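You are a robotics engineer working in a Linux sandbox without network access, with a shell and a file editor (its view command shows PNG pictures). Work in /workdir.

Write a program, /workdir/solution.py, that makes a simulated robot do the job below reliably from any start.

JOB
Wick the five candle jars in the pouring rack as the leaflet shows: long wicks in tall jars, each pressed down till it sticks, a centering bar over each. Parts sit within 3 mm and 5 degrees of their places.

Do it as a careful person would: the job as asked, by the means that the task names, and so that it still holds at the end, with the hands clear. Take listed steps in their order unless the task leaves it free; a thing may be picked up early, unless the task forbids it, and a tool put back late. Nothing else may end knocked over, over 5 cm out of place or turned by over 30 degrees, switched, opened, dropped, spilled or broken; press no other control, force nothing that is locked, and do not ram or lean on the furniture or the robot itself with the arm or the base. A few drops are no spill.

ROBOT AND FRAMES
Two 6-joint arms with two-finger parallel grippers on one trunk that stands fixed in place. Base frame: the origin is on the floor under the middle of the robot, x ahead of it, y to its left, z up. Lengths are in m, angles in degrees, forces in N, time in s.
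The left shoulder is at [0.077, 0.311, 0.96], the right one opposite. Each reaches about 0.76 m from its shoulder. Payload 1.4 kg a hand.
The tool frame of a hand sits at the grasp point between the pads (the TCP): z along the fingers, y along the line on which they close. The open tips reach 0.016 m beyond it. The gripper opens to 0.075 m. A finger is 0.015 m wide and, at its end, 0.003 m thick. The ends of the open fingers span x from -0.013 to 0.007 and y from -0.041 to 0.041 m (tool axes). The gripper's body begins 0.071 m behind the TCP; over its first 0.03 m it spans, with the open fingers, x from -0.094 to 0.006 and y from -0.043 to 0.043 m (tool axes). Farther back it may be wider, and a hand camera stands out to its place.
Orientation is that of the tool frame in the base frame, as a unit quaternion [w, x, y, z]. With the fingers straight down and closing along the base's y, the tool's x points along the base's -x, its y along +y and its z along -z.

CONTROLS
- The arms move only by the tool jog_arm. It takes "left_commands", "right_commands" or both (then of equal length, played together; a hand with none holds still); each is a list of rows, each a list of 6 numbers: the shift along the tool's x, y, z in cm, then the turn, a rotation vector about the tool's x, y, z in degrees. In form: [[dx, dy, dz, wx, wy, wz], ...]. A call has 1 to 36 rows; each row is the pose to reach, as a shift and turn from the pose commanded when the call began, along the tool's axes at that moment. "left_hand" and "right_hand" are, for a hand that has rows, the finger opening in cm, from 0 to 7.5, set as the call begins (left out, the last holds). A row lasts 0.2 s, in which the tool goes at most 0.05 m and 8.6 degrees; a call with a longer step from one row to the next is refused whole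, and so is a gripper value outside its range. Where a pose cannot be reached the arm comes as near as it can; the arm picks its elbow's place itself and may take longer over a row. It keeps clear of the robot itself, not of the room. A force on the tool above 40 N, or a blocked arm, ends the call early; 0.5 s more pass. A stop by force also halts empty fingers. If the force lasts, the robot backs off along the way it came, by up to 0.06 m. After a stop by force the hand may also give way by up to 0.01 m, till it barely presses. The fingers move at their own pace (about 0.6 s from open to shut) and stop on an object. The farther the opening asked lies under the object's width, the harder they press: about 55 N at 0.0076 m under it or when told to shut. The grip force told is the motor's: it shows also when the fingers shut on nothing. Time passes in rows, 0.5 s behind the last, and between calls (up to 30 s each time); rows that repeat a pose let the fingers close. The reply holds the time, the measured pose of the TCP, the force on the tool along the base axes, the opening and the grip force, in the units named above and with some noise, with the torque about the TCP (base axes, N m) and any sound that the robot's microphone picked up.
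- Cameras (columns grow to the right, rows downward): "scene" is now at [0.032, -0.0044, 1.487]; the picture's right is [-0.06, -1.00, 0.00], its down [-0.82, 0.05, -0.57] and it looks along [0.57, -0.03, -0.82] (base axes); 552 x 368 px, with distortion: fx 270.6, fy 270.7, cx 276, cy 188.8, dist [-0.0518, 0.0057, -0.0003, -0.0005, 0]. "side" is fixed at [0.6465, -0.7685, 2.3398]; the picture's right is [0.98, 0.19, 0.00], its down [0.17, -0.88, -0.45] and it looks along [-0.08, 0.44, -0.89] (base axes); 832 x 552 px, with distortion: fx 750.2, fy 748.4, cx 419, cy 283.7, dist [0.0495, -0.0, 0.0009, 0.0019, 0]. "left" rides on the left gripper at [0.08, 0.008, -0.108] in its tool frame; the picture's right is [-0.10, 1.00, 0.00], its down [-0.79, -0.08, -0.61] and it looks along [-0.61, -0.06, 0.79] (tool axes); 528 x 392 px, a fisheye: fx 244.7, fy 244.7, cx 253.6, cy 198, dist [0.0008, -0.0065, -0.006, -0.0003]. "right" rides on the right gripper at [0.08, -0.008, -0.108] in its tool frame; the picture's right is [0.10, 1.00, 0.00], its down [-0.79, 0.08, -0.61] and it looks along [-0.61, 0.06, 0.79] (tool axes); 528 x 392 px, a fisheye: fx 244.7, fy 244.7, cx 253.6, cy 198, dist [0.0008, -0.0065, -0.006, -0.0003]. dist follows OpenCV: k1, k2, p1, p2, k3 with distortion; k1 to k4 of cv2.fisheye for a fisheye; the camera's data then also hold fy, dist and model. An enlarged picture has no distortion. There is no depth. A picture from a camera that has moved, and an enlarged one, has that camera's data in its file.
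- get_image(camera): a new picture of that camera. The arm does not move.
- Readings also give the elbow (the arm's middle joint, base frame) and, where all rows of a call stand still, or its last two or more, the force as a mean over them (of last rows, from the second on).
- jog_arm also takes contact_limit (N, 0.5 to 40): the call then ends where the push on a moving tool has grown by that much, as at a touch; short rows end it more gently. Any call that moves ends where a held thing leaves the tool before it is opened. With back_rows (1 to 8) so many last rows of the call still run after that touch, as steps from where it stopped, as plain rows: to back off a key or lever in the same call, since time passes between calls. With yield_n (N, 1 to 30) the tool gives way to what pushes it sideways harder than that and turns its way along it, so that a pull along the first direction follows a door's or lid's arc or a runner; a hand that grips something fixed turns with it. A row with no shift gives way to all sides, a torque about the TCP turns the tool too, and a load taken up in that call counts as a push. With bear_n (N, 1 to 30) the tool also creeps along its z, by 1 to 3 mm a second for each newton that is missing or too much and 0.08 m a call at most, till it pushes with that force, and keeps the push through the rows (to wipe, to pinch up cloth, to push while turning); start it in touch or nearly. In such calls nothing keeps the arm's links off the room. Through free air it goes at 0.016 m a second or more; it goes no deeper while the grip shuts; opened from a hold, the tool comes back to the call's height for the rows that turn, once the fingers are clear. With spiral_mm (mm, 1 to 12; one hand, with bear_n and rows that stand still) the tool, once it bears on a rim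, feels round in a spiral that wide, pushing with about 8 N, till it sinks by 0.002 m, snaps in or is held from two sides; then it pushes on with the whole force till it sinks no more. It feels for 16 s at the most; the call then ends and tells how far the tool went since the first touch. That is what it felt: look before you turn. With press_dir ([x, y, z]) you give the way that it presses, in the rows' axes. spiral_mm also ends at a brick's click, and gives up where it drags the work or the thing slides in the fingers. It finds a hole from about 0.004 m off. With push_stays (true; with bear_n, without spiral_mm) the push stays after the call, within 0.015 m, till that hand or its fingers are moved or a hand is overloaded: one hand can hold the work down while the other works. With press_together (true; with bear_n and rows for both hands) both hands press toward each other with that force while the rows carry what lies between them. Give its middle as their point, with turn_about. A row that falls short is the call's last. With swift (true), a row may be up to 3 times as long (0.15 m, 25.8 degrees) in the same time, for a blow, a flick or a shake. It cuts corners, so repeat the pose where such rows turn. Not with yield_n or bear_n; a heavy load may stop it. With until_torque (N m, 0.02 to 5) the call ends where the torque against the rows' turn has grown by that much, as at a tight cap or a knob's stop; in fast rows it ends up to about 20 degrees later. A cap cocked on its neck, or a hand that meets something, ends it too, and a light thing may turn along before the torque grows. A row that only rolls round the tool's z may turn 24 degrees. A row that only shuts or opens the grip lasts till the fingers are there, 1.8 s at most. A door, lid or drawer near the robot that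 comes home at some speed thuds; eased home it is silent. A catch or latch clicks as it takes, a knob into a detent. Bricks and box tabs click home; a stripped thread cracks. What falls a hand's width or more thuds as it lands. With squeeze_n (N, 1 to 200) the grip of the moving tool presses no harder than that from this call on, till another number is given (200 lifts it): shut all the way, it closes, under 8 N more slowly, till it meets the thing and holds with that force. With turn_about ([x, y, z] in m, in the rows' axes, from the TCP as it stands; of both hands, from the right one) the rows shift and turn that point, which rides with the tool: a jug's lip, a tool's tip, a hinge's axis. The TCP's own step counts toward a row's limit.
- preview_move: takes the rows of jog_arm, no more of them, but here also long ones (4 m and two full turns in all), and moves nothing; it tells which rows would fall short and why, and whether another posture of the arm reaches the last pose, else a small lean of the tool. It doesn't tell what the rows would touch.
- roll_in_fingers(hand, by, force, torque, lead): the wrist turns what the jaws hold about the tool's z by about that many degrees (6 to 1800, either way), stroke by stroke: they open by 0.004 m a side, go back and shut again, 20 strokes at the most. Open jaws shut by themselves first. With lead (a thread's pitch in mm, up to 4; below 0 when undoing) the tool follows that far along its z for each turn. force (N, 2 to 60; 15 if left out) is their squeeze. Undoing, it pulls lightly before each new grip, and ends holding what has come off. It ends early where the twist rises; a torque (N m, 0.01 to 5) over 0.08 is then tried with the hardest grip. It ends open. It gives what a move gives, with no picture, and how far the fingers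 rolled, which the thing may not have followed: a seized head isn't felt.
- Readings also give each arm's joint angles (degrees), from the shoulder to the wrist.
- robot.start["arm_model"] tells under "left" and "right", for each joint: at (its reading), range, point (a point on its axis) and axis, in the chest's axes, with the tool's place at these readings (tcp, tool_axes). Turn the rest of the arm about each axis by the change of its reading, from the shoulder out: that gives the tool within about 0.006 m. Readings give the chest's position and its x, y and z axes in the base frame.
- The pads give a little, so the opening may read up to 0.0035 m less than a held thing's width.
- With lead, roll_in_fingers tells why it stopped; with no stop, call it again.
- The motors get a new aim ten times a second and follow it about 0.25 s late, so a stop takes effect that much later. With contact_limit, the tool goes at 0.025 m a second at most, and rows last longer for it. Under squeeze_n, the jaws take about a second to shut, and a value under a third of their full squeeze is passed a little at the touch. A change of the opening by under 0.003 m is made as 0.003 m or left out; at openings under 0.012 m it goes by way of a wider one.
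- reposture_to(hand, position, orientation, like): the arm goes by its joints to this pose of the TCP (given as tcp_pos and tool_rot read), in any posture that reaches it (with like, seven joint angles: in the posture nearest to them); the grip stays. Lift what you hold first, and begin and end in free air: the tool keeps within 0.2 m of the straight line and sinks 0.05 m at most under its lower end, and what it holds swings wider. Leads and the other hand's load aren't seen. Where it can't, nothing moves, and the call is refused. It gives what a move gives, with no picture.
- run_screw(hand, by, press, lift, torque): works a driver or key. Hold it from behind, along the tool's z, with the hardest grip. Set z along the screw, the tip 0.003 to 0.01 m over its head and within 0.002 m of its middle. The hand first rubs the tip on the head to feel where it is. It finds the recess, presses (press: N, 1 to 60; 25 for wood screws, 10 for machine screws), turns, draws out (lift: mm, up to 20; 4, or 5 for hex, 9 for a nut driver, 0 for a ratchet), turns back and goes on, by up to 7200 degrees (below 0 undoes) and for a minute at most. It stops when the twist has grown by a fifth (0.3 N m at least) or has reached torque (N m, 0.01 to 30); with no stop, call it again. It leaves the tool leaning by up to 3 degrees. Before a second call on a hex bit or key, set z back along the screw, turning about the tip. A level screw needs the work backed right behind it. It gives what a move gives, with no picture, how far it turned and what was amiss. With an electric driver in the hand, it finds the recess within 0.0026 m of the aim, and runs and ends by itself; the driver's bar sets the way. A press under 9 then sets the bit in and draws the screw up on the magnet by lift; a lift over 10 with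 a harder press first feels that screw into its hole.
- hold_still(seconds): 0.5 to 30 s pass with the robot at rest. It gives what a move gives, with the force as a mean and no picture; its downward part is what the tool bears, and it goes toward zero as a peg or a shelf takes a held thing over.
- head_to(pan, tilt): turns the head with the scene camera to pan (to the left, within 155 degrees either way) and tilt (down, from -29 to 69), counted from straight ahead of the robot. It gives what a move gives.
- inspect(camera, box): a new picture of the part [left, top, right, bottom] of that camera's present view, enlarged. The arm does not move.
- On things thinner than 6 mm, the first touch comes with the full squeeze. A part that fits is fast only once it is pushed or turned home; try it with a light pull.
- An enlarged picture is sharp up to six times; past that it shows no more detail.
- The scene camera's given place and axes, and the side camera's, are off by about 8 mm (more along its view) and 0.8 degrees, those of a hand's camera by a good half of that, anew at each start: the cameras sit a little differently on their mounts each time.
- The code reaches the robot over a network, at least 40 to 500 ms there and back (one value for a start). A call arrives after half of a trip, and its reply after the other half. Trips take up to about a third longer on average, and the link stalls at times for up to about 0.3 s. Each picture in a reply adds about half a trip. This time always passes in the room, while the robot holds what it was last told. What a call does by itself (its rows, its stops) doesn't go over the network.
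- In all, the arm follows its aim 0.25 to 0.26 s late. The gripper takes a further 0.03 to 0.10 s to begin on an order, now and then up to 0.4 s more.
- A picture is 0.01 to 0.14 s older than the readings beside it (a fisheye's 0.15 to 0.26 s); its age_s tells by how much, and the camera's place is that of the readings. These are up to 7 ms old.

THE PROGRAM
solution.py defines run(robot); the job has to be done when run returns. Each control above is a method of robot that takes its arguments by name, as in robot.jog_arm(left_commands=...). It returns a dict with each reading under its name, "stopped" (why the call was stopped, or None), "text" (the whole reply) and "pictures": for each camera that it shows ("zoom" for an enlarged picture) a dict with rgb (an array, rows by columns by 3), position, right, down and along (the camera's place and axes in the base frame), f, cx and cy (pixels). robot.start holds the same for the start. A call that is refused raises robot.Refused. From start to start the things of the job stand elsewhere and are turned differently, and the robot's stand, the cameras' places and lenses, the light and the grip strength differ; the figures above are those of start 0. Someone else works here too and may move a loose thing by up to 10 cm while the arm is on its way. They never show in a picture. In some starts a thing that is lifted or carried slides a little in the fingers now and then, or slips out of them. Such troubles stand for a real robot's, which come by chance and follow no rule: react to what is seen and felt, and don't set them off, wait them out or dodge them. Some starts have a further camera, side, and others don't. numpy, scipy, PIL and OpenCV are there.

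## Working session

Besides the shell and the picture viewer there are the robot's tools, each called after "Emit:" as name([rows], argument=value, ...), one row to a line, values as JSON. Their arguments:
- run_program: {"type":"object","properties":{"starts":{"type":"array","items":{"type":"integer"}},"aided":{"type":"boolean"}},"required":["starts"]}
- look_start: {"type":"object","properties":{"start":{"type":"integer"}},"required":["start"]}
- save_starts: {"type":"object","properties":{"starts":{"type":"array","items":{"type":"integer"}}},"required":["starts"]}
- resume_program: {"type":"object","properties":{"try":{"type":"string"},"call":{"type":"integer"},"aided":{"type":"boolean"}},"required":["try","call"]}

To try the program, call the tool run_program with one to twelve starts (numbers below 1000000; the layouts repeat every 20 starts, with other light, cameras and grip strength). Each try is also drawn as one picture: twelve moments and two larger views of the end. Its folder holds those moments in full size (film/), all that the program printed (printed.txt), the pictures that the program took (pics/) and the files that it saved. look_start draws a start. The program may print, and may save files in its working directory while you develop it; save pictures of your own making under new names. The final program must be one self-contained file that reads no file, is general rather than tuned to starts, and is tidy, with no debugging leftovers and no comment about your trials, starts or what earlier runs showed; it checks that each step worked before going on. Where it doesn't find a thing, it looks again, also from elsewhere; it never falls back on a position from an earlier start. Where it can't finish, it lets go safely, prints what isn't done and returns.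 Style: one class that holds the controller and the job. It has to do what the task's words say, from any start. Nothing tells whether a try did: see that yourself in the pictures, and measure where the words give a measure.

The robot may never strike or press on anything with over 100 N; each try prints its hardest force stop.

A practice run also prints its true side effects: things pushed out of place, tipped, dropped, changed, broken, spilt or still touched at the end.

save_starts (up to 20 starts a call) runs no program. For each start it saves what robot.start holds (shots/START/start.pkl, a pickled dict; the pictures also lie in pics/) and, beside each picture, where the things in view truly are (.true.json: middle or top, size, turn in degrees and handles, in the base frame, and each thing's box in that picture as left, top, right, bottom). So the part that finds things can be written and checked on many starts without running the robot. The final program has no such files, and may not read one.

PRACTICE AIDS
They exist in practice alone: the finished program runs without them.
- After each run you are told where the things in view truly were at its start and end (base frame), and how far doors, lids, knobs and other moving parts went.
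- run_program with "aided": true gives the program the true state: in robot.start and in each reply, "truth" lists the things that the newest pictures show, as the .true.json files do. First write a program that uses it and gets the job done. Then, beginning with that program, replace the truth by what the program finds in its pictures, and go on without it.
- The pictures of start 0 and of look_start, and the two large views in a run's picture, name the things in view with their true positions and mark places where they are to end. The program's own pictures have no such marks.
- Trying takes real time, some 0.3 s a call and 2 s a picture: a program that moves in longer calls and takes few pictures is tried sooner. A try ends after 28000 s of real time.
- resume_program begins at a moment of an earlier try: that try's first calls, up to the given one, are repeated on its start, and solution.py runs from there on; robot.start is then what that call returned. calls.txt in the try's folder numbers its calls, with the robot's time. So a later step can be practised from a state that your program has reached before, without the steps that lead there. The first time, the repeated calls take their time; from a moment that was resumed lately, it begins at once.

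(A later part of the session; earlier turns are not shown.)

```bash
cd /workdir; python3 -c "
import pickle,json,numpy as np,glob
for s in range(20):
    T={}
    for f in glob.glob(f'shots/{s}/pics/*.true.json'):
        for t in json.load(open(f))['things']:
            T[(t['name'],tuple(t['centre']))]=t
    print('start',s,len(T))
    for k in sorted(T):
        t=T[k]; print('   ',t['name'],t['centre'],t['size'],t['yaw'],t['tilt'],t['foot_top_z'],{a:b for a,b in t.items() if a not in ('name','centre','size','yaw','tilt','foot_top_z','box')} or '')
" > v/all.txt; head -120 v/all.txt
```

```text
start 0 16
    centering bar [0.339, 0.077, 0.756] [0.066, 0.016, 0.013] -110.0 0 [0.749, 0.763] 
    centering bar [0.352, -0.355, 0.756] [0.066, 0.016, 0.013] 142.0 0 [0.749, 0.763] 
    centering bar [0.361, -0.279, 0.756] [0.066, 0.016, 0.013] 24.0 0 [0.75, 0.763] 
    centering bar [0.472, -0.382, 0.757] [0.066, 0.016, 0.013] 162.0 0 [0.75, 0.763] 
    centering bar [0.591, -0.361, 0.757] [0.066, 0.016, 0.013] 127.0 0 [0.75, 0.764] 
    long wick [0.405, -0.1, 0.796] [0.018, 0.018, 0.092] -90.0 0 [0.75, 0.842] 
    long wick [0.405, -0.045, 0.796] [0.018, 0.018, 0.092] -90.0 0 [0.75, 0.842] 
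    pouring rack [0.555, -0.067, 0.76] [0.39, 0.078, 0.02] -112.0 0 [0.75, 0.771] 
    short candle jar [0.456, 0.196, 0.774] [0.05, 0.05, 0.048] -131.0 0 [0.75, 0.798] 
    short candle jar [0.535, 0.378, 0.763] [0.05, 0.05, 0.048] -145.0 0 [0.739, 0.787] 
    short candle jar [0.568, 0.291, 0.774] [0.05, 0.05, 0.048] -165.0 0 [0.75, 0.799] 
    short wick [0.405, 0.01, 0.787] [0.018, 0.018, 0.074] -90.0 0 [0.75, 0.824] 
    short wick [0.405, 0.065, 0.787] [0.018, 0.018, 0.074] -90.0 0 [0.75, 0.824] 
    short wick [0.405, 0.12, 0.787] [0.018, 0.018, 0.074] -90.0 0 [0.75, 0.824] 
    tall candle jar [0.305, 0.158, 0.779] [0.05, 0.05, 0.066] 50.0 23 [0.735, 0.823] 
    tall candle jar [0.681, 0.294, 0.779] [0.05, 0.05, 0.066] -68.0 17 [0.738, 0.82] 
start 1 16
    centering bar [0.366, -0.357, 0.756] [0.066, 0.016, 0.013] -14.0 0 [0.75, 0.763] 
    centering bar [0.369, -0.207, 0.756] [0.066, 0.016, 0.013] 146.0 0 [0.75, 0.763] 
    centering bar [0.462, -0.399, 0.757] [0.066, 0.016, 0.013] 13.0 0 [0.75, 0.763] 
    centering bar [0.513, -0.324, 0.757] [0.066, 0.016, 0.013] 37.0 0 [0.75, 0.763] 
    centering bar [0.622, -0.356, 0.757] [0.066, 0.016, 0.013] -56.0 0 [0.751, 0.764] 
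    long wick [0.405, -0.15, 0.796] [0.018, 0.018, 0.092] -90.0 0 [0.75, 0.842] 
    long wick [0.405, -0.095, 0.796] [0.018, 0.018, 0.092] -90.0 0 [0.75, 0.842] 
    pouring rack [0.545, -0.08, 0.76] [0.39, 0.078, 0.02] -90.0 0 [0.75, 0.771] 
    short candle jar [0.426, 0.331, 0.763] [0.05, 0.05, 0.048] 20.0 0 [0.739, 0.787] 
    short candle jar [0.484, 0.172, 0.774] [0.05, 0.05, 0.048] 36.0 0 [0.75, 0.798] 
    short candle jar [0.617, 0.286, 0.775] [0.05, 0.05, 0.048] -36.0 0 [0.751, 0.799] 
    short wick [0.405, -0.04, 0.787] [0.018, 0.018, 0.074] -90.0 0 [0.75, 0.824] 
    short wick [0.405, 0.015, 0.787] [0.018, 0.018, 0.074] -90.0 0 [0.75, 0.824] 
    short wick [0.405, 0.07, 0.787] [0.018, 0.018, 0.074] -90.0 0 [0.75, 0.824] 
    tall candle jar [0.364, 0.179, 0.783] [0.05, 0.05, 0.066] -84.0 0 [0.75, 0.816] 
    tall candle jar [0.524, 0.351, 0.772] [0.05, 0.05, 0.066] 29.0 0 [0.739, 0.805] 
start 2 16
    centering bar [0.319, -0.27, 0.756] [0.066, 0.016, 0.013] 61.0 0 [0.75, 0.763] 
    centering bar [0.393, -0.353, 0.756] [0.066, 0.016, 0.013] 115.0 0 [0.75, 0.763] 
    centering bar [0.404, -0.434, 0.757] [0.066, 0.016, 0.013] -160.0 0 [0.75, 0.763] 
    centering bar [0.472, -0.356, 0.757] [0.066, 0.016, 0.013] -143.0 0 [0.75, 0.763] 
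    centering bar [0.554, -0.425, 0.757] [0.066, 0.016, 0.013] -42.0 0 [0.751, 0.764] 
    long wick [0.355, -0.15, 0.796] [0.018, 0.018, 0.092] -90.0 0 [0.75, 0.842] 
    long wick [0.355, -0.095, 0.796] [0.018, 0.018, 0.092] -90.0 0 [0.75, 0.842] 
    pouring rack [0.495, -0.08, 0.76] [0.39, 0.078, 0.02] -90.0 0 [0.75, 0.771] 
    short candle jar [0.453, 0.337, 0.763] [0.05, 0.05, 0.048] 115.0 0 [0.739, 0.787] 
    short candle jar [0.466, 0.193, 0.774] [0.05, 0.05, 0.048] -106.0 0 [0.75, 0.798] 
    short candle jar [0.634, 0.22, 0.77] [0.05, 0.05, 0.048] -124.0 14 [0.738, 0.801] 
    short wick [0.355, -0.04, 0.787] [0.018, 0.018, 0.074] -90.0 0 [0.75, 0.824] 
    short wick [0.355, 0.015, 0.787] [0.018, 0.018, 0.074] -90.0 0 [0.75, 0.824] 
    short wick [0.355, 0.07, 0.787] [0.018, 0.018, 0.074] -90.0 0 [0.75, 0.824] 
    tall candle jar [0.279, 0.02, 0.783] [0.05, 0.05, 0.066] -77.0 0 [0.749, 0.816] 
    tall candle jar [0.281, 0.247, 0.783] [0.05, 0.05, 0.066] 139.0 0 [0.749, 0.816] 
start 3 16
    centering bar [0.297, -0.24, 0.756] [0.066, 0.016, 0.013] 123.0 0 [0.749, 0.763] 
    centering bar [0.324, -0.131, 0.756] [0.066, 0.016, 0.013] 48.0 0 [0.75, 0.763] 
    centering bar [0.41, -0.281, 0.757] [0.066, 0.016, 0.013] -151.0 0 [0.75, 0.763] 
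    centering bar [0.415, -0.176, 0.757] [0.066, 0.016, 0.013] -47.0 0 [0.75, 0.763] 
    centering bar [0.519, -0.236, 0.757] [0.066, 0.016, 0.013] 113.0 0 [0.75, 0.764] 
    long wick [0.355, 0.0, 0.796] [0.018, 0.018, 0.092] -90.0 0 [0.75, 0.842] 
    long wick [0.355, 0.055, 0.796] [0.018, 0.018, 0.092] -90.0 0 [0.75, 0.842] 
    pouring rack [0.534, 0.04, 0.761] [0.39, 0.078, 0.02] 85.0 0 [0.75, 0.771] 
    short candle jar [0.286, 0.217, 0.774] [0.05, 0.05, 0.048] -152.0 0 [0.749, 0.798] 
    short candle jar [0.331, 0.475, 0.763] [0.05, 0.05, 0.048] 25.0 0 [0.739, 0.787] 
    short candle jar [0.556, 0.496, 0.763] [0.05, 0.05, 0.048] 56.0 0 [0.739, 0.787] 
    short wick [0.355, 0.11, 0.787] [0.018, 0.018, 0.074] -90.0 0 [0.75, 0.824] 
    short wick [0.355, 0.165, 0.787] [0.018, 0.018, 0.074] -90.0 0 [0.75, 0.824] 
    short wick [0.355, 0.22, 0.787] [0.018, 0.018, 0.074] -90.0 0 [0.75, 0.824] 
    tall candle jar [0.406, 0.316, 0.783] [0.05, 0.05, 0.066] -127.0 0 [0.75, 0.816] 
    tall candle jar [0.567, 0.416, 0.784] [0.05, 0.05, 0.066] 178.0 0 [0.751, 0.817] 
start 4 16
    centering bar [0.27, 0.071, 0.752] [0.066, 0.016, 0.013] 115.0 15 [0.739, 0.766] 
    centering bar [0.361, -0.176, 0.756] [0.066, 0.016, 0.013] -84.0 0 [0.75, 0.763] 
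    centering bar [0.414, -0.256, 0.757] [0.066, 0.016, 0.013] -172.0 0 [0.75, 0.763] 
    centering bar [0.493, -0.184, 0.757] [0.066, 0.016, 0.013] -115.0 0 [0.75, 0.763] 
    centering bar [0.497, -0.259, 0.757] [0.066, 0.016, 0.013] -18.0 0 [0.75, 0.764] 
    long wick [0.355, 0.0, 0.796] [0.018, 0.018, 0.092] -90.0 0 [0.75, 0.842] 
    long wick [0.355, 0.055, 0.796] [0.018, 0.018, 0.092] -90.0 0 [0.75, 0.842] 
    pouring rack [0.495, 0.07, 0.76] [0.39, 0.078, 0.02] -90.0 0 [0.75, 0.771] 
    short candle jar [0.371, 0.435, 0.774] [0.05, 0.05, 0.048] 6.0 0 [0.75, 0.798] 
    short candle jar [0.511, 0.348, 0.774] [0.05, 0.05, 0.048] -91.0 0 [0.75, 0.799] 
    short candle jar [0.586, 0.467, 0.77] [0.05, 0.05, 0.048] 34.0 17 [0.737, 0.804] 
    short wick [0.355, 0.11, 0.787] [0.018, 0.018, 0.074] -90.0 0 [0.75, 0.824] 
    short wick [0.355, 0.165, 0.787] [0.018, 0.018, 0.074] -90.0 0 [0.75, 0.824] 
    short wick [0.355, 0.22, 0.787] [0.018, 0.018, 0.074] -90.0 0 [0.75, 0.824] 
    tall candle jar [0.256, 0.424, 0.779] [0.05, 0.05, 0.066] -128.0 26 [0.734, 0.824] 
    tall candle jar [0.286, 0.202, 0.783] [0.05, 0.05, 0.066] -10.0 0 [0.749, 0.816] 
start 5 16
    centering bar [0.412, -0.203, 0.756] [0.066, 0.016, 0.013] -92.0 0 [0.75, 0.763] 
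    centering bar [0.51, -0.25, 0.757] [0.066, 0.016, 0.013] 84.0 0 [0.75, 0.763] 
    centering bar [0.511, -0.135, 0.757] [0.066, 0.016, 0.013] -105.0 0 [0.75, 0.763] 
    centering bar [0.597, -0.262, 0.757] [0.066, 0.016, 0.013] -34.0 0 [0.75, 0.764] 
    centering bar [0.643, -0.198, 0.757] [0.066, 0.016, 0.013] -38.0 0 [0.75, 0.764] 
    long wick [0.455, 0.0, 0.796] [0.018, 0.018, 0.092] -90.0 0 [0.75, 0.842] 
    long wick [0.455, 0.055, 0.796] [0.018, 0.018, 0.092] -90.0 0 [0.75, 0.842] 
    pouring rack [0.595, 0.07, 0.76] [0.39, 0.078, 0.02] -90.0 0 [0.75, 0.771] 
    short candle jar [0.373, 0.433, 0.773] [0.05, 0.05, 0.048] -95.0 0 [0.749, 0.798] 
    short candle jar [0.518, 0.476, 0.763] [0.05, 0.05, 0.048] 155.0 0 [0.739, 0.787] 
    short candle jar [0.645, 0.329, 0.775] [0.05, 0.05, 0.048] -54.0 0 [0.75, 0.799] 
    short wick [0.455, 0.11, 0.787] [0.018, 0.018, 0.074] -90.0 0 [0.75, 0.824] 
    short wick [0.455, 0.165, 0.787] [0.018, 0.018, 0.074] -90.0 0 [0.75, 0.824] 
    short wick [0.455, 0.22, 0.787] [0.018, 0.018, 0.074] -90.0 0 [0.75, 0.824] 
    tall candle jar [0.354, 0.196, 0.779] [0.05, 0.05, 0.066] 109.0 21 [0.736, 0.821] 
    tall candle jar [0.489, 0.38, 0.783] [0.05, 0.05, 0.066] -36.0 0 [0.75, 0.816] 
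start 6 16
    centering bar [0.342, -0.211, 0.756] [0.066, 0.016, 0.013] 60.0 0 [0.749, 0.763] 
    centering bar [0.428, -0.231, 0.756] [0.066, 0.016, 0.013] -113.0 0 [0.75, 0.763] 
    centering bar [0.504, -0.333, 0.757] [0.066, 0.016, 0.013] 176.0 0 [0.75, 0.763] 
    centering bar [0.542, -0.255, 0.757] [0.066, 0.016, 0.013] 85.0 0 [0.75, 0.763] 
    centering bar [0.618, -0.315, 0.757] [0.066, 0.016, 0.013] -61.0 0 [0.751, 0.764] 
    long wick [0.405, -0.05, 0.796] [0.018, 0.018, 0.092] -90.0 0 [0.75, 0.842] 
    long wick [0.405, 0.005, 0.796] [0.018, 0.018, 0.092] -90.0 0 [0.75, 0.842] 
    pouring rack [0.607, 0.022, 0.761] [0.39, 0.078, 0.02] -91.0 0 [0.75, 0.771] 
    short candle jar [0.413, 0.439, 0.763] [0.05, 0.05, 0.048] 7.0 0 [0.739, 0.787] 
    short candle jar [0.59, 0.265, 0.775] [0.05, 0.05, 0.048] -90.0 0 [0.75, 0.799] 
    short candle jar [0.631, 0.421, 0.77] [0.05, 0.05, 0.048] -68.0 16 [0.738, 0.802] 
    short wick [0.405, 0.06, 0.787] [0.018, 0.018, 0.074] -90.0 0 [0.75, 0.824] 
    short wick [0.405, 0.115, 0.787] [0.018, 0.018, 0.074] -90.0 0 [0.75, 0.824] 
    short wick [0.405, 0.17, 0.787] [0.018, 0.018, 0.074] -90.0 0 [0.75, 0.824] 
    tall candle jar [0.344, 0.233, 0.783] [0.05, 0.05, 0.066] 64.0 0 [0.749, 0.816] 
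    tall candle jar [0.477, 0.31, 0.783] [0.05, 0.05, 0.066] 47.0 0 [0.75, 0.816] 
start 7 16
```

View /workdir/v/sc1.png

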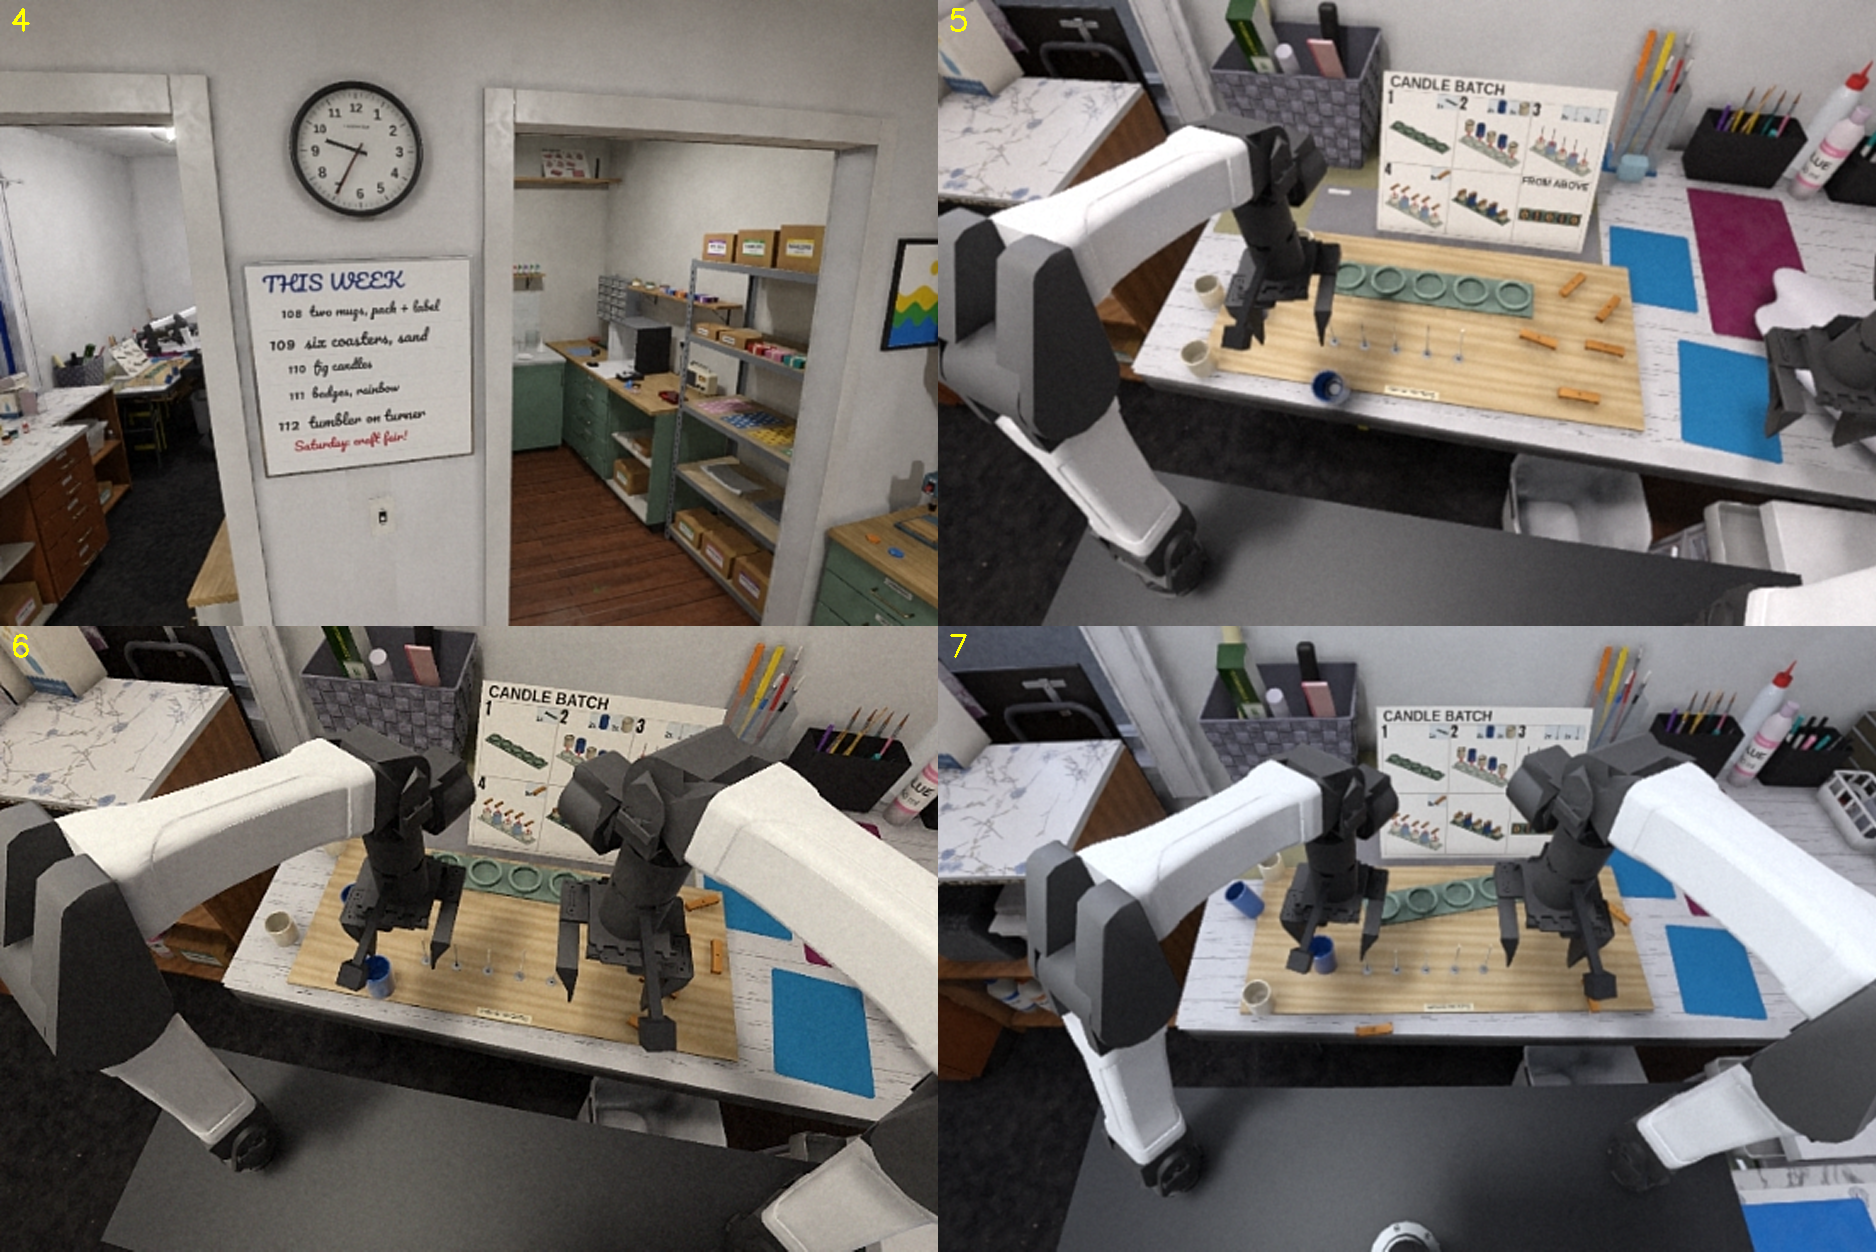

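```bash
cd /workdir; cat > dev_layouts.py <<'E'
import pickle,json,numpy as np,glob
for s in range(20):
    T={}
    for f in glob.glob(f'shots/{s}/pics/*.true.json'):
        for t in json.load(open(f))['things']:
            T[(t['name'],tuple(t['centre']))]=t
    L=[T[k] for k in sorted(T)]
    r=[t for t in L if 'rack' in t['name']][0]
    w=[t for t in L if 'wick' in t['name']]
    print(s,len(L),'rack',r['centre'][:2],r['yaw'],'wx',sorted(set(t['centre'][0] for t in w)),'wy',''.join(t['name'][0] for t in sorted(w,key=lambda t:t['centre'][1])),min(t['centre'][1] for t in w), [t['tilt'] for t in w if t['tilt']])
    print('    J',' '.join(f"{t['name'][0]}({t['centre'][0]:.2f},{t['centre'][1]:.2f},{t['foot_top_z'][0]:.3f}{',T%d'%t['tilt'] if t['tilt'] else ''})" for t in L if 'jar' in t['name']))
    print('    B',' '.join(f"({t['centre'][0]:.2f},{t['centre'][1]:.2f}{',z%.3f'%t['foot_top_z'][0] if t['foot_top_z'][0]<0.748 else ''}{',T%d'%t['tilt'] if t['tilt'] else ''})" for t in L if 'bar' in t['name']))
E
python3 dev_layouts.py
cat > solution.py <<'E'
import numpy as np, cv2
def run(robot):
    r=robot.jog_arm(right_commands=[[0,-3*i,-1.0*i,0,0,0] for i in range(1,10)])
    print(r['text']); print(r['pictures'].keys())
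    r=robot.head_to(pan=0,tilt=42)
    r=robot.get_image(camera='scene')
    print(r['text'])
    r=robot.inspect(camera='scene',box=[200,110,380,230])
    print({k:v for k,v in r['pictures']['zoom'].items() if k!='rgb'}, r['pictures']['zoom']['rgb'].shape)
    for b in ([215,120,295,175],[265,120,345,175],[215,165,295,220],[265,165,345,220]):
        r=robot.inspect(camera='scene',box=b)
    r=robot.inspect(camera='scene',box=[200,230,340,320])
    r=robot.inspect(camera='right',box=[200,100,340,200])
    print({k:v for k,v in r['pictures']['zoom'].items() if k!='rgb'}, r['pictures']['zoom']['rgb'].shape)
    print([m for m in dir(robot) if not m.startswith('__')])
E
```

```text
0 16 rack [0.555, -0.067] -112.0 wx [0.405] wy llsss -0.1 []
    J s(0.46,0.20,0.750) s(0.54,0.38,0.739) s(0.57,0.29,0.750) t(0.30,0.16,0.735,T23) t(0.68,0.29,0.738,T17)
    B (0.34,0.08) (0.35,-0.35) (0.36,-0.28) (0.47,-0.38) (0.59,-0.36)
1 16 rack [0.545, -0.08] -90.0 wx [0.405] wy llsss -0.15 []
    J s(0.43,0.33,0.739) s(0.48,0.17,0.750) s(0.62,0.29,0.751) t(0.36,0.18,0.750) t(0.52,0.35,0.739)
    B (0.37,-0.36) (0.37,-0.21) (0.46,-0.40) (0.51,-0.32) (0.62,-0.36)
2 16 rack [0.495, -0.08] -90.0 wx [0.355] wy llsss -0.15 []
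    J s(0.45,0.34,0.739) s(0.47,0.19,0.750) s(0.63,0.22,0.738,T14) t(0.28,0.02,0.749) t(0.28,0.25,0.749)
    B (0.32,-0.27) (0.39,-0.35) (0.40,-0.43) (0.47,-0.36) (0.55,-0.42)
3 16 rack [0.534, 0.04] 85.0 wx [0.355] wy llsss 0.0 []
    J s(0.29,0.22,0.749) s(0.33,0.47,0.739) s(0.56,0.50,0.739) t(0.41,0.32,0.750) t(0.57,0.42,0.751)
    B (0.30,-0.24) (0.32,-0.13) (0.41,-0.28) (0.41,-0.18) (0.52,-0.24)
4 16 rack [0.495, 0.07] -90.0 wx [0.355] wy llsss 0.0 []
    J s(0.37,0.43,0.750) s(0.51,0.35,0.750) s(0.59,0.47,0.737,T17) t(0.26,0.42,0.734,T26) t(0.29,0.20,0.749)
    B (0.27,0.07,z0.739,T15) (0.36,-0.18) (0.41,-0.26) (0.49,-0.18) (0.50,-0.26)
5 16 rack [0.595, 0.07] -90.0 wx [0.455] wy llsss 0.0 []
    J s(0.37,0.43,0.749) s(0.52,0.48,0.739) s(0.65,0.33,0.750) t(0.35,0.20,0.736,T21) t(0.49,0.38,0.750)
    B (0.41,-0.20) (0.51,-0.25) (0.51,-0.14) (0.60,-0.26) (0.64,-0.20)
6 16 rack [0.607, 0.022] -91.0 wx [0.405] wy llsss -0.05 []
    J s(0.41,0.44,0.739) s(0.59,0.27,0.750) s(0.63,0.42,0.738,T16) t(0.34,0.23,0.749) t(0.48,0.31,0.750)
    B (0.34,-0.21) (0.43,-0.23) (0.50,-0.33) (0.54,-0.26) (0.62,-0.32)
7 16 rack [0.574, -0.112] 101.0 wx [0.405] wy llsss -0.15 []
    J s(0.34,0.26,0.749) s(0.52,0.18,0.750) s(0.64,0.28,0.751) t(0.42,0.15,0.750) t(0.55,0.32,0.736,T19)
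    B (0.29,0.05,z0.739,T180) (0.35,-0.34) (0.46,-0.37) (0.53,-0.43) (0.54,-0.38)
8 16 rack [0.595, 0.02] -90.0 wx [0.455] wy llsss -0.05 []
    J s(0.39,0.38,0.749) s(0.61,0.42,0.739,T15) s(0.66,0.29,0.751) t(0.40,0.02,0.749) t(0.48,0.36,0.750)
    B (0.40,-0.26) (0.41,-0.13) (0.47,-0.31) (0.62,-0.25) (0.68,-0.29)
9 16 rack [0.445, 0.02] -90.0 wx [0.305] wy llsss -0.05 []
    J s(0.43,0.42,0.737,T15) s(0.46,0.33,0.750) s(0.53,0.18,0.751) t(0.24,0.05,0.749) t(0.38,0.32,0.750)
    B (0.27,-0.29) (0.28,-0.19) (0.33,-0.26) (0.44,-0.28) (0.53,-0.25)
10 16 rack [0.445, -0.03] -90.0 wx [0.305] wy llsss -0.1 []
    J s(0.21,0.19,0.737,T22) s(0.24,0.35,0.749) s(0.52,0.27,0.751) t(0.25,0.07,0.749) t(0.45,0.37,0.736,T16)
    B (0.26,-0.33) (0.37,-0.32) (0.38,0.12) (0.46,-0.27) (0.51,-0.35)
11 16 rack [0.491, 0.02] -99.0 wx [0.305] wy llsss -0.05 []
    J s(0.29,0.38,0.750) s(0.49,0.27,0.750) s(0.52,0.38,0.751) t(0.25,0.18,0.749) t(0.36,0.32,0.750)
    B (0.27,-0.28) (0.35,-0.20) (0.37,-0.28) (0.43,-0.27) (0.53,-0.24)
12 16 rack [0.507, -0.017] 92.0 wx [0.305] wy llsss -0.05 []
    J s(0.21,0.30,0.736,T25) s(0.42,0.43,0.738,T14) s(0.48,0.32,0.750) t(0.32,0.28,0.750) t(0.52,0.44,0.739,T2)
    B (0.28,-0.29) (0.35,-0.24) (0.38,-0.32) (0.41,0.11) (0.47,-0.28)
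13 16 rack [0.445, 0.02] -90.0 wx [0.305] wy llsss -0.05 []
    J s(0.40,0.39,0.750) s(0.41,0.28,0.750) s(0.50,0.43,0.739,T15) t(0.24,0.14,0.749) t(0.28,0.45,0.739)
    B (0.22,-0.27,z0.739,T17) (0.29,-0.33) (0.37,-0.22) (0.38,-0.32) (0.48,-0.26)
14 16 rack [0.513, 0.001] 73.0 wx [0.355] wy llsss -0.05 []
    J s(0.29,0.12,0.749) s(0.39,0.45,0.739) s(0.42,0.37,0.750) t(0.49,0.45,0.739) t(0.55,0.29,0.750)
    B (0.28,-0.25,z0.741,T10) (0.30,-0.33) (0.44,-0.30) (0.56,-0.24) (0.58,-0.31)
15 16 rack [0.445, -0.08] -90.0 wx [0.305] wy llsss -0.15 []
    J s(0.28,0.35,0.739) s(0.30,0.23,0.750) s(0.53,0.03,0.751) t(0.36,0.16,0.750) t(0.40,0.35,0.739)
    B (0.24,-0.14) (0.28,-0.33) (0.33,-0.43) (0.41,-0.41) (0.53,-0.43)
16 16 rack [0.595, 0.02] -90.0 wx [0.455] wy llsss -0.05 []
    J s(0.46,0.44,0.739) s(0.66,0.41,0.735,T22) s(0.68,0.03,0.751) t(0.47,0.35,0.750) t(0.48,0.27,0.750)
    B (0.41,-0.02) (0.42,-0.30) (0.55,-0.24) (0.62,-0.30) (0.66,-0.22)
17 16 rack [0.445, -0.13] -90.0 wx [0.305] wy llsss -0.2 []
    J s(0.36,0.29,0.739) s(0.42,0.12,0.750) s(0.50,0.23,0.750) t(0.24,-0.20,0.749) t(0.27,0.30,0.739)
    B (0.25,-0.36) (0.28,-0.50) (0.39,-0.39) (0.48,-0.38) (0.50,-0.47)
18 16 rack [0.545, -0.08] -90.0 wx [0.405] wy llsss -0.15 []
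    J s(0.33,0.15,0.749) s(0.44,0.35,0.739) s(0.68,0.27,0.740,T16) t(0.36,0.28,0.750) t(0.43,0.17,0.750)
    B (0.32,-0.31,z0.739,T11) (0.35,-0.39) (0.43,-0.42) (0.55,-0.41) (0.56,-0.33)
19 16 rack [0.525, -0.097] 79.0 wx [0.355] wy llsss -0.15 []
    J s(0.28,0.13,0.749) s(0.51,0.34,0.739) s(0.62,0.24,0.739,T25) t(0.42,0.32,0.737,T16) t(0.43,0.17,0.750)
    B (0.33,-0.23) (0.35,-0.41) (0.43,-0.32) (0.46,-0.40) (0.55,-0.39)
```

Emit:
run_program(starts=[0], aided=true)

```text
start 0: the program ran to its end; ended at 6 s after 10 calls; force stops 0; side effects: none; picture: runs/002_start0/film.png
truly, at the start (base frame, m): pouring rack middle [0.555, -0.067, 0.76], turned -112.0 degrees; short candle jar middle [0.535, 0.378, 0.763], turned -145.0 degrees; centering bar middle [0.591, -0.361, 0.757], turned 127.0 degrees; tall candle jar middle [0.681, 0.294, 0.779], turned -68.0 degrees; centering bar middle [0.361, -0.279, 0.756], turned 24.0 degrees; short candle jar middle [0.456, 0.196, 0.774], turned -131.0 degrees; centering bar middle [0.472, -0.382, 0.757], turned 162.0 degrees; tall candle jar middle [0.305, 0.158, 0.779], turned 50.0 degrees; centering bar middle [0.352, -0.355, 0.756], turned 142.0 degrees; short candle jar middle [0.568, 0.291, 0.774], turned -165.0 degrees; centering bar middle [0.339, 0.077, 0.756], turned -110.0 degrees; short wick middle [0.405, 0.12, 0.787], turned -90.0 degrees; long wick middle [0.405, -0.045, 0.796], turned -90.0 degrees; short wick middle [0.405, 0.065, 0.787], turned -90.0 degrees; long wick middle [0.405, -0.1, 0.796], turned -90.0 degrees; short wick middle [0.405, 0.01, 0.787], turned -90.0 degrees
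truly, at the end (base frame, m): pouring rack middle [0.555, -0.067, 0.76], turned -112.0 degrees; short candle jar middle [0.535, 0.378, 0.763], turned -145.0 degrees; centering bar middle [0.591, -0.361, 0.757], turned 127.0 degrees; tall candle jar middle [0.681, 0.294, 0.779], turned -68.0 degrees; centering bar middle [0.361, -0.279, 0.756], turned 24.0 degrees; short candle jar middle [0.456, 0.196, 0.774], turned -131.0 degrees; centering bar middle [0.472, -0.382, 0.757], turned 162.0 degrees; tall candle jar middle [0.305, 0.158, 0.779], turned 50.0 degrees; centering bar middle [0.352, -0.355, 0.756], turned 142.0 degrees; short candle jar middle [0.568, 0.291, 0.774], turned -165.0 degrees; centering bar middle [0.339, 0.077, 0.756], turned -110.0 degrees; short wick middle [0.405, 0.12, 0.787], turned -90.0 degrees; long wick middle [0.405, -0.045, 0.796], turned -90.0 degrees; short wick middle [0.405, 0.065, 0.787], turned -90.0 degrees; long wick middle [0.405, -0.1, 0.796], turned -90.0 degrees; short wick middle [0.405, 0.01, 0.787], turned -90.0 degrees
clock: 2.0
left_tcp_pos: [0.2617, 0.4656, 0.9673]
left_tool_rot: [0.0, -0.001, 1.0, 0.008]
left_contact_force: [0.0, 0.3, 0.9]
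left_wrist_torque: [0.02, 0.03, -0.01]
left_width: 0.075
left_finger_force: 0.0
left_joint angles: [-33.6, 4.9, 0.0, 102.3, 72.3, 90.8, -33.6]
left_elbow: [0.095, 0.3239, 1.223]
right_tcp_pos: [0.3086, -0.3306, 1.0337]
right_tool_rot: [0.005, -0.001, 1.0, -0.004]
right_contact_force: [-1.3, 0.6, -0.2]
right_wrist_torque: [-0.03, -0.02, -0.01]
right_width: 0.075
right_finger_force: 0.1
right_joint angles: [-5.7, 5.4, 0.0, 86.6, 87.4, 90.5, -5.8]
right_elbow: [0.1039, -0.3039, 1.2229]
right hand out of reach, approached as far as the arm can: row 7 (row 7: joint 4 at its end (1 is at the shoulder); short by 0.01 m and 0.0 degrees)
right joints allow a turn about the tool's z of: [130.0, -120.0]
chest position: [0.0, -0.0001, 0.96]
chest axes: [[1.0, 0.0, 0.0], [0.0, 1.0, 0.0], [0.0, 0.0, 1.0]]
head pan, tilt: [-3.3, 55.0]
dict_keys([])
taken
{'position': array([ 4.5400e-02, -1.0000e-04,  1.5064e+00]), 'right': array([-0.0012, -1.    ,  0.    ]), 'down': array([-0.6688,  0.0008, -0.7434]), 'along': array([ 0.7434, -0.0009, -0.6688]), 'f': 821.6, 'cx': 232.3, 'cy': 244.0, 'age_s': 0.109} (372, 552, 3)
{'position': array([ 0.2281, -0.3377,  1.1415]), 'right': array([-0.099 ,  0.995 , -0.0103]), 'down': array([0.7815, 0.0842, 0.6183]), 'along': array([ 0.616 ,  0.0532, -0.7859]), 'f': 842.7, 'cx': 198.4, 'cy': 447.0, 'age_s': 0.227} (528, 528, 3)
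['Refused', '_answer', '_n', 'start']
```

```bash
cd /workdir; ls runs/002_start0 runs/002_start0/*/; cat runs/002_start0/calls.txt; python3 -c "
import cv2,numpy as np,glob
f=sorted(glob.glob('runs/002_start0/pics/*zoom*.png')); print(f)
ims=[cv2.resize(cv2.imread(x),(828,560),interpolation=cv2.INTER_CUBIC) for x in f[:6]]
cv2.imwrite('v/a.png',np.vstack([np.hstack(ims[1:3]),np.hstack(ims[3:5]),np.hstack([ims[0],ims[5]])]))
"
```

```text
runs/002_start0:
calls.txt
film
film.png
pics
printed.txt
solution.py

runs/002_start0/film/:
00_0s.png
01_0s.png
02_0s.png
03_4s.png
04_4s.png
05_4s.png
06_4s.png
07_4s.png
08_4s.png
09_6s.png
10_6s.png
11_6s.png

runs/002_start0/pics/:
000_left.json
000_left.png
000_right.json
000_right.png
000_scene.json
000_scene.png
000_side.json
000_side.png
003_scene.json
003_scene.png
004_zoom.json
004_zoom.png
005_zoom.json
005_zoom.png
006_zoom.json
006_zoom.png
007_zoom.json
007_zoom.png
008_zoom.json
008_zoom.png
009_zoom.json
009_zoom.png
010_zoom.json
010_zoom.png
1 2.0 s jog_arm
2 3.4 s head_to
3 3.6 s get_image
4 3.9 s inspect
5 4.2 s inspect
6 4.5 s inspect
7 4.8 s inspect
8 5.1 s inspect
9 5.4 s inspect
10 5.7 s inspect
['runs/002_start0/pics/004_zoom.png', 'runs/002_start0/pics/005_zoom.png', 'runs/002_start0/pics/006_zoom.png', 'runs/002_start0/pics/007_zoom.png', 'runs/002_start0/pics/008_zoom.png', 'runs/002_start0/pics/009_zoom.png', 'runs/002_start0/pics/010_zoom.png']
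```

View /workdir/v/a.png

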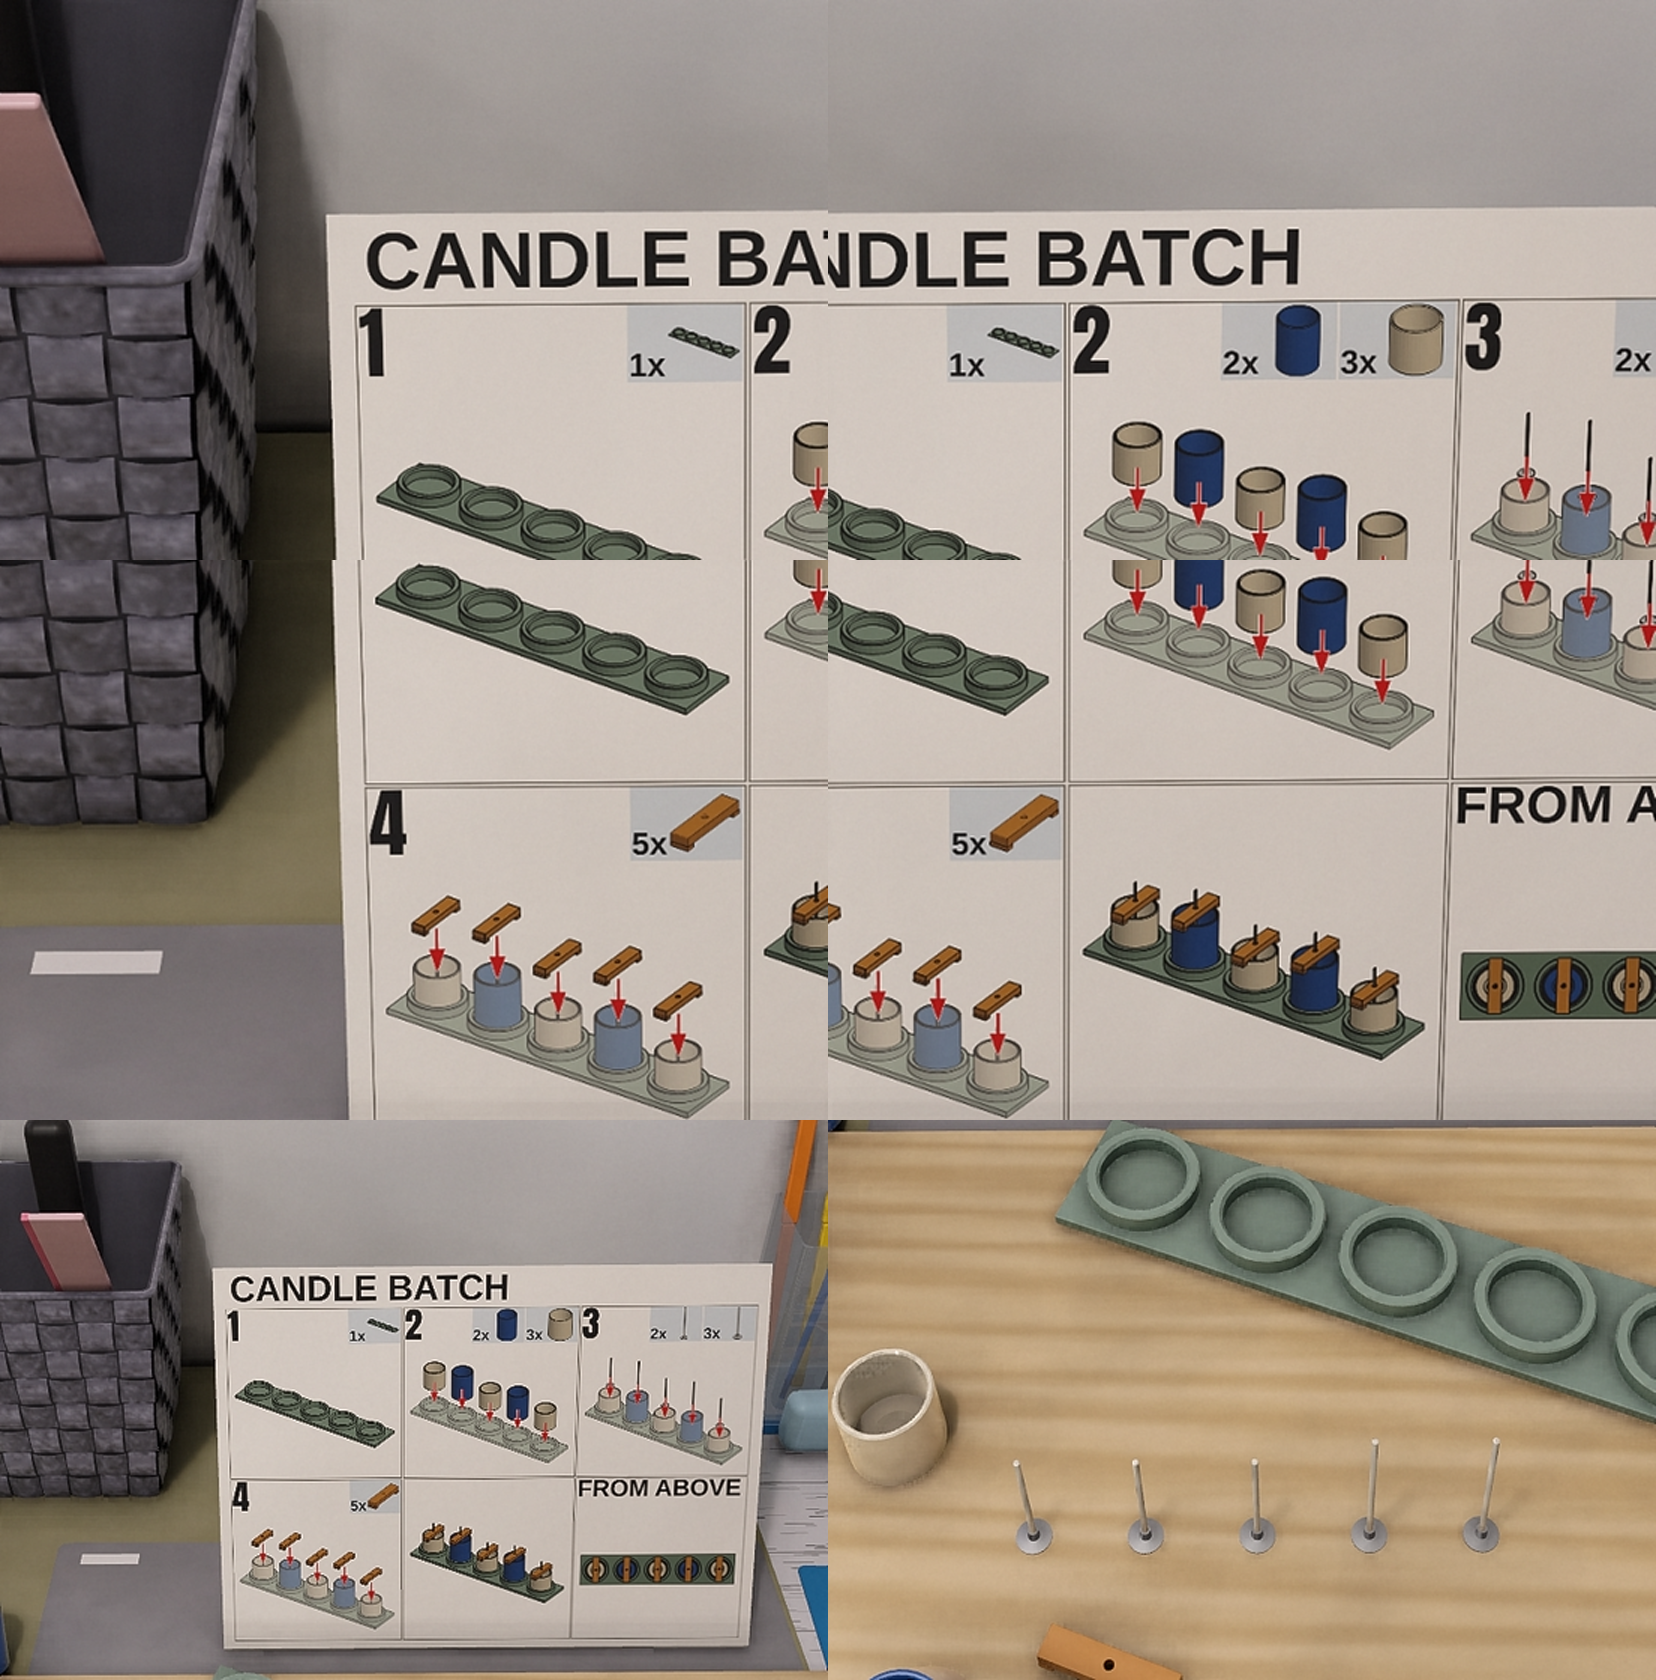

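```bash
cd /workdir; mkdir -p dev; mv dev_layouts.py dev/; cat > dev/kin.py <<'E'
import numpy as np
from scipy.spatial.transform import Rotation as Rot
J=[0,1,3,4,5,6]
def skew(a): return np.array([[0,-a[2],a[1]],[a[2],0,-a[0]],[-a[1],a[0],0]])
class Arm:
    def __init__(s,start,side):
        m=start['arm_model'][side]
        A=np.array(start['chest axes']).T; c=np.array(start['chest position'])
        s.at=np.radians(m['at'])[J]; s.rng=np.radians(m['range'])[J]
        s.pt=np.array(m['point'])[J]@A.T+c; s.ax=np.array(m['axis'])[J]@A.T
        s.ax/=np.linalg.norm(s.ax,axis=1)[:,None]
        s.T0=np.eye(4); s.T0[:3,:3]=Rot.from_matrix(A@np.array(m['tool_axes']).T).as_matrix(); s.T0[:3,3]=A@m['tcp']+c
        s.K=[skew(a) for a in s.ax]
    def fk(s,q,jac=False):
        R=np.eye(3);t=np.zeros(3);ax=[];pt=[]
        for i in range(6):
            ax.append(R@s.ax[i]);pt.append(R@s.pt[i]+t)
            d=q[i]-s.at[i]; Ri=np.eye(3)+np.sin(d)*s.K[i]+(1-np.cos(d))*s.K[i]@s.K[i]
            t=t+R@(s.pt[i]-Ri@s.pt[i]); R=R@Ri
        T=np.eye(4);T[:3,:3]=R@s.T0[:3,:3];T[:3,3]=R@s.T0[:3,3]+t
        if not jac: return T
        ax=np.array(ax);pt=np.array(pt)
        return T,np.vstack([np.cross(ax,T[:3,3]-pt).T,ax.T]),pt,ax
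    def ik(s,T,q=None,margin=0.03):
        q=np.array(s.at if q is None else q)
        for it in range(60):
            F,Jm,_,_=s.fk(q,True)
            e=np.r_[T[:3,3]-F[:3,3],Rot.from_matrix(T[:3,:3]@F[:3,:3].T).as_rotvec()]
            if np.abs(e).max()<1e-5: return q
            dq=np.linalg.solve(Jm.T@Jm+1e-5*np.eye(6),Jm.T@e); dq*=min(1,0.4/np.abs(dq).max())
            q=np.clip(q+dq,s.rng[:,0]+margin,s.rng[:,1]-margin)
        return None
def tool(p,head,tilt,roll=0):
    R=Rot.from_euler('z',head,degrees=True)*Rot.from_euler('y',180-tilt,degrees=True)*Rot.from_euler('x',roll,degrees=True)
    T=np.eye(4);T[:3,:3]=R.as_matrix();T[:3,3]=p;return T
E
cat > dev/reach.py <<'E'
import pickle,sys;sys.path.insert(0,'dev')
from kin import *
np.set_printoptions(precision=4,suppress=True,linewidth=200)
d=pickle.load(open('shots/0/start.pkl','rb'))
a=Arm(d,'left')
T,Jm,pt,ax=a.fk(np.radians([0,0,90,0,90,0]),True);print(T,pt,ax,sep='\n')
print(tool([0,0,0],0,30))
for z in (0.80,0.88):
  print('z',z,'heading rel',list(range(0,181,20)))
  for tilt in (-60,-45,-30,-15,0,15,25,35,45):
    row=[]
    for h in range(0,181,20):
        best=0;q=np.radians([0,30,90,60,90,0]);lo=0
        for r in np.arange(0.15,0.76,0.01):
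            qq=a.ik(tool([0.06+r,0.3,z],h,tilt),q)
            if qq is not None:
                best=r;q=qq;lo=lo or r
            elif best: break
        row.append(f'{lo:.2f}-{best:.2f}')
    print(f'{tilt:4d}',' '.join(row))
E
python3 dev/reach.py
```

```text
[[ 0.0002  0.0004  1.      0.5654]
 [-0.0001  1.     -0.0004  0.2997]
 [-1.     -0.0001  0.0002  1.2401]
 [ 0.      0.      0.      1.    ]]
[[0.0601 0.2999 0.9191]
 [0.0802 0.2999 0.96  ]
 [0.0801 0.2999 1.224 ]
 [0.3251 0.2997 1.284 ]
 [0.3991 0.2997 1.3235]
 [0.4344 0.2997 1.284 ]]
[[ 0.      0.     -1.    ]
 [ 0.0005  1.      0.    ]
 [ 0.0005  1.     -0.    ]
 [ 0.0005  1.     -0.    ]
 [-0.0002  0.0001  1.    ]
 [-1.      0.0004 -0.0002]]
[[-0.866  0.     0.5    0.   ]
 [ 0.     1.     0.     0.   ]
 [-0.5    0.    -0.866  0.   ]
 [ 0.     0.     0.     1.   ]]
z 0.8 heading rel [0, 20, 40, 60, 80, 100, 120, 140, 160, 180]
 -60 0.15-0.18 0.15-0.19 0.15-0.22 0.15-0.27 0.15-0.37 0.15-0.51 0.15-0.58 0.15-0.27 0.15-0.15 0.00-0.00
 -45 0.15-0.25 0.15-0.26 0.15-0.29 0.15-0.35 0.15-0.44 0.15-0.53 0.15-0.61 0.15-0.27 0.00-0.00 0.00-0.00
 -30 0.15-0.33 0.15-0.34 0.15-0.37 0.15-0.42 0.15-0.48 0.15-0.54 0.15-0.59 0.17-0.24 0.00-0.00 0.00-0.00
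 -15 0.15-0.41 0.15-0.42 0.15-0.44 0.15-0.46 0.15-0.50 0.15-0.54 0.15-0.57 0.15-0.18 0.00-0.00 0.00-0.00
   0 0.15-0.48 0.15-0.48 0.15-0.49 0.15-0.50 0.15-0.52 0.15-0.53 0.15-0.55 0.00-0.00 0.00-0.00 0.00-0.00
  15 0.15-0.54 0.15-0.54 0.15-0.54 0.15-0.53 0.15-0.53 0.15-0.52 0.00-0.00 0.00-0.00 0.00-0.00 0.00-0.00
  25 0.15-0.59 0.15-0.58 0.15-0.57 0.15-0.55 0.15-0.53 0.15-0.51 0.00-0.00 0.00-0.00 0.00-0.00 0.00-0.00
  35 0.20-0.63 0.18-0.62 0.15-0.60 0.15-0.57 0.15-0.54 0.27-0.49 0.00-0.00 0.00-0.00 0.00-0.00 0.00-0.00
  45 0.25-0.67 0.23-0.66 0.18-0.64 0.15-0.59 0.17-0.54 0.00-0.00 0.00-0.00 0.00-0.00 0.00-0.00 0.00-0.00
z 0.88 heading rel [0, 20, 40, 60, 80, 100, 120, 140, 160, 180]
 -60 0.00-0.00 0.00-0.00 0.15-0.15 0.15-0.20 0.15-0.31 0.15-0.51 0.15-0.58 0.15-0.27 0.00-0.00 0.00-0.00
 -45 0.15-0.19 0.15-0.20 0.15-0.23 0.15-0.29 0.15-0.40 0.15-0.52 0.15-0.60 0.15-0.27 0.00-0.00 0.00-0.00
 -30 0.15-0.27 0.15-0.28 0.15-0.32 0.15-0.37 0.15-0.44 0.15-0.52 0.15-0.58 0.15-0.24 0.15-0.15 0.00-0.00
 -15 0.15-0.37 0.15-0.38 0.15-0.40 0.15-0.43 0.15-0.47 0.15-0.52 0.15-0.56 0.15-0.18 0.00-0.00 0.00-0.00
   0 0.15-0.46 0.15-0.46 0.15-0.47 0.15-0.48 0.15-0.49 0.15-0.51 0.15-0.52 0.00-0.00 0.00-0.00 0.00-0.00
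  15 0.15-0.52 0.15-0.52 0.15-0.52 0.15-0.51 0.15-0.50 0.15-0.49 0.00-0.00 0.00-0.00 0.00-0.00 0.00-0.00
  25 0.15-0.57 0.15-0.56 0.15-0.55 0.15-0.54 0.15-0.51 0.15-0.47 0.00-0.00 0.00-0.00 0.00-0.00 0.00-0.00
  35 0.15-0.61 0.15-0.61 0.15-0.59 0.15-0.56 0.15-0.52 0.27-0.45 0.00-0.00 0.00-0.00 0.00-0.00 0.00-0.00
  45 0.15-0.66 0.15-0.65 0.15-0.62 0.15-0.58 0.17-0.52 0.00-0.00 0.00-0.00 0.00-0.00 0.00-0.00 0.00-0.00
```

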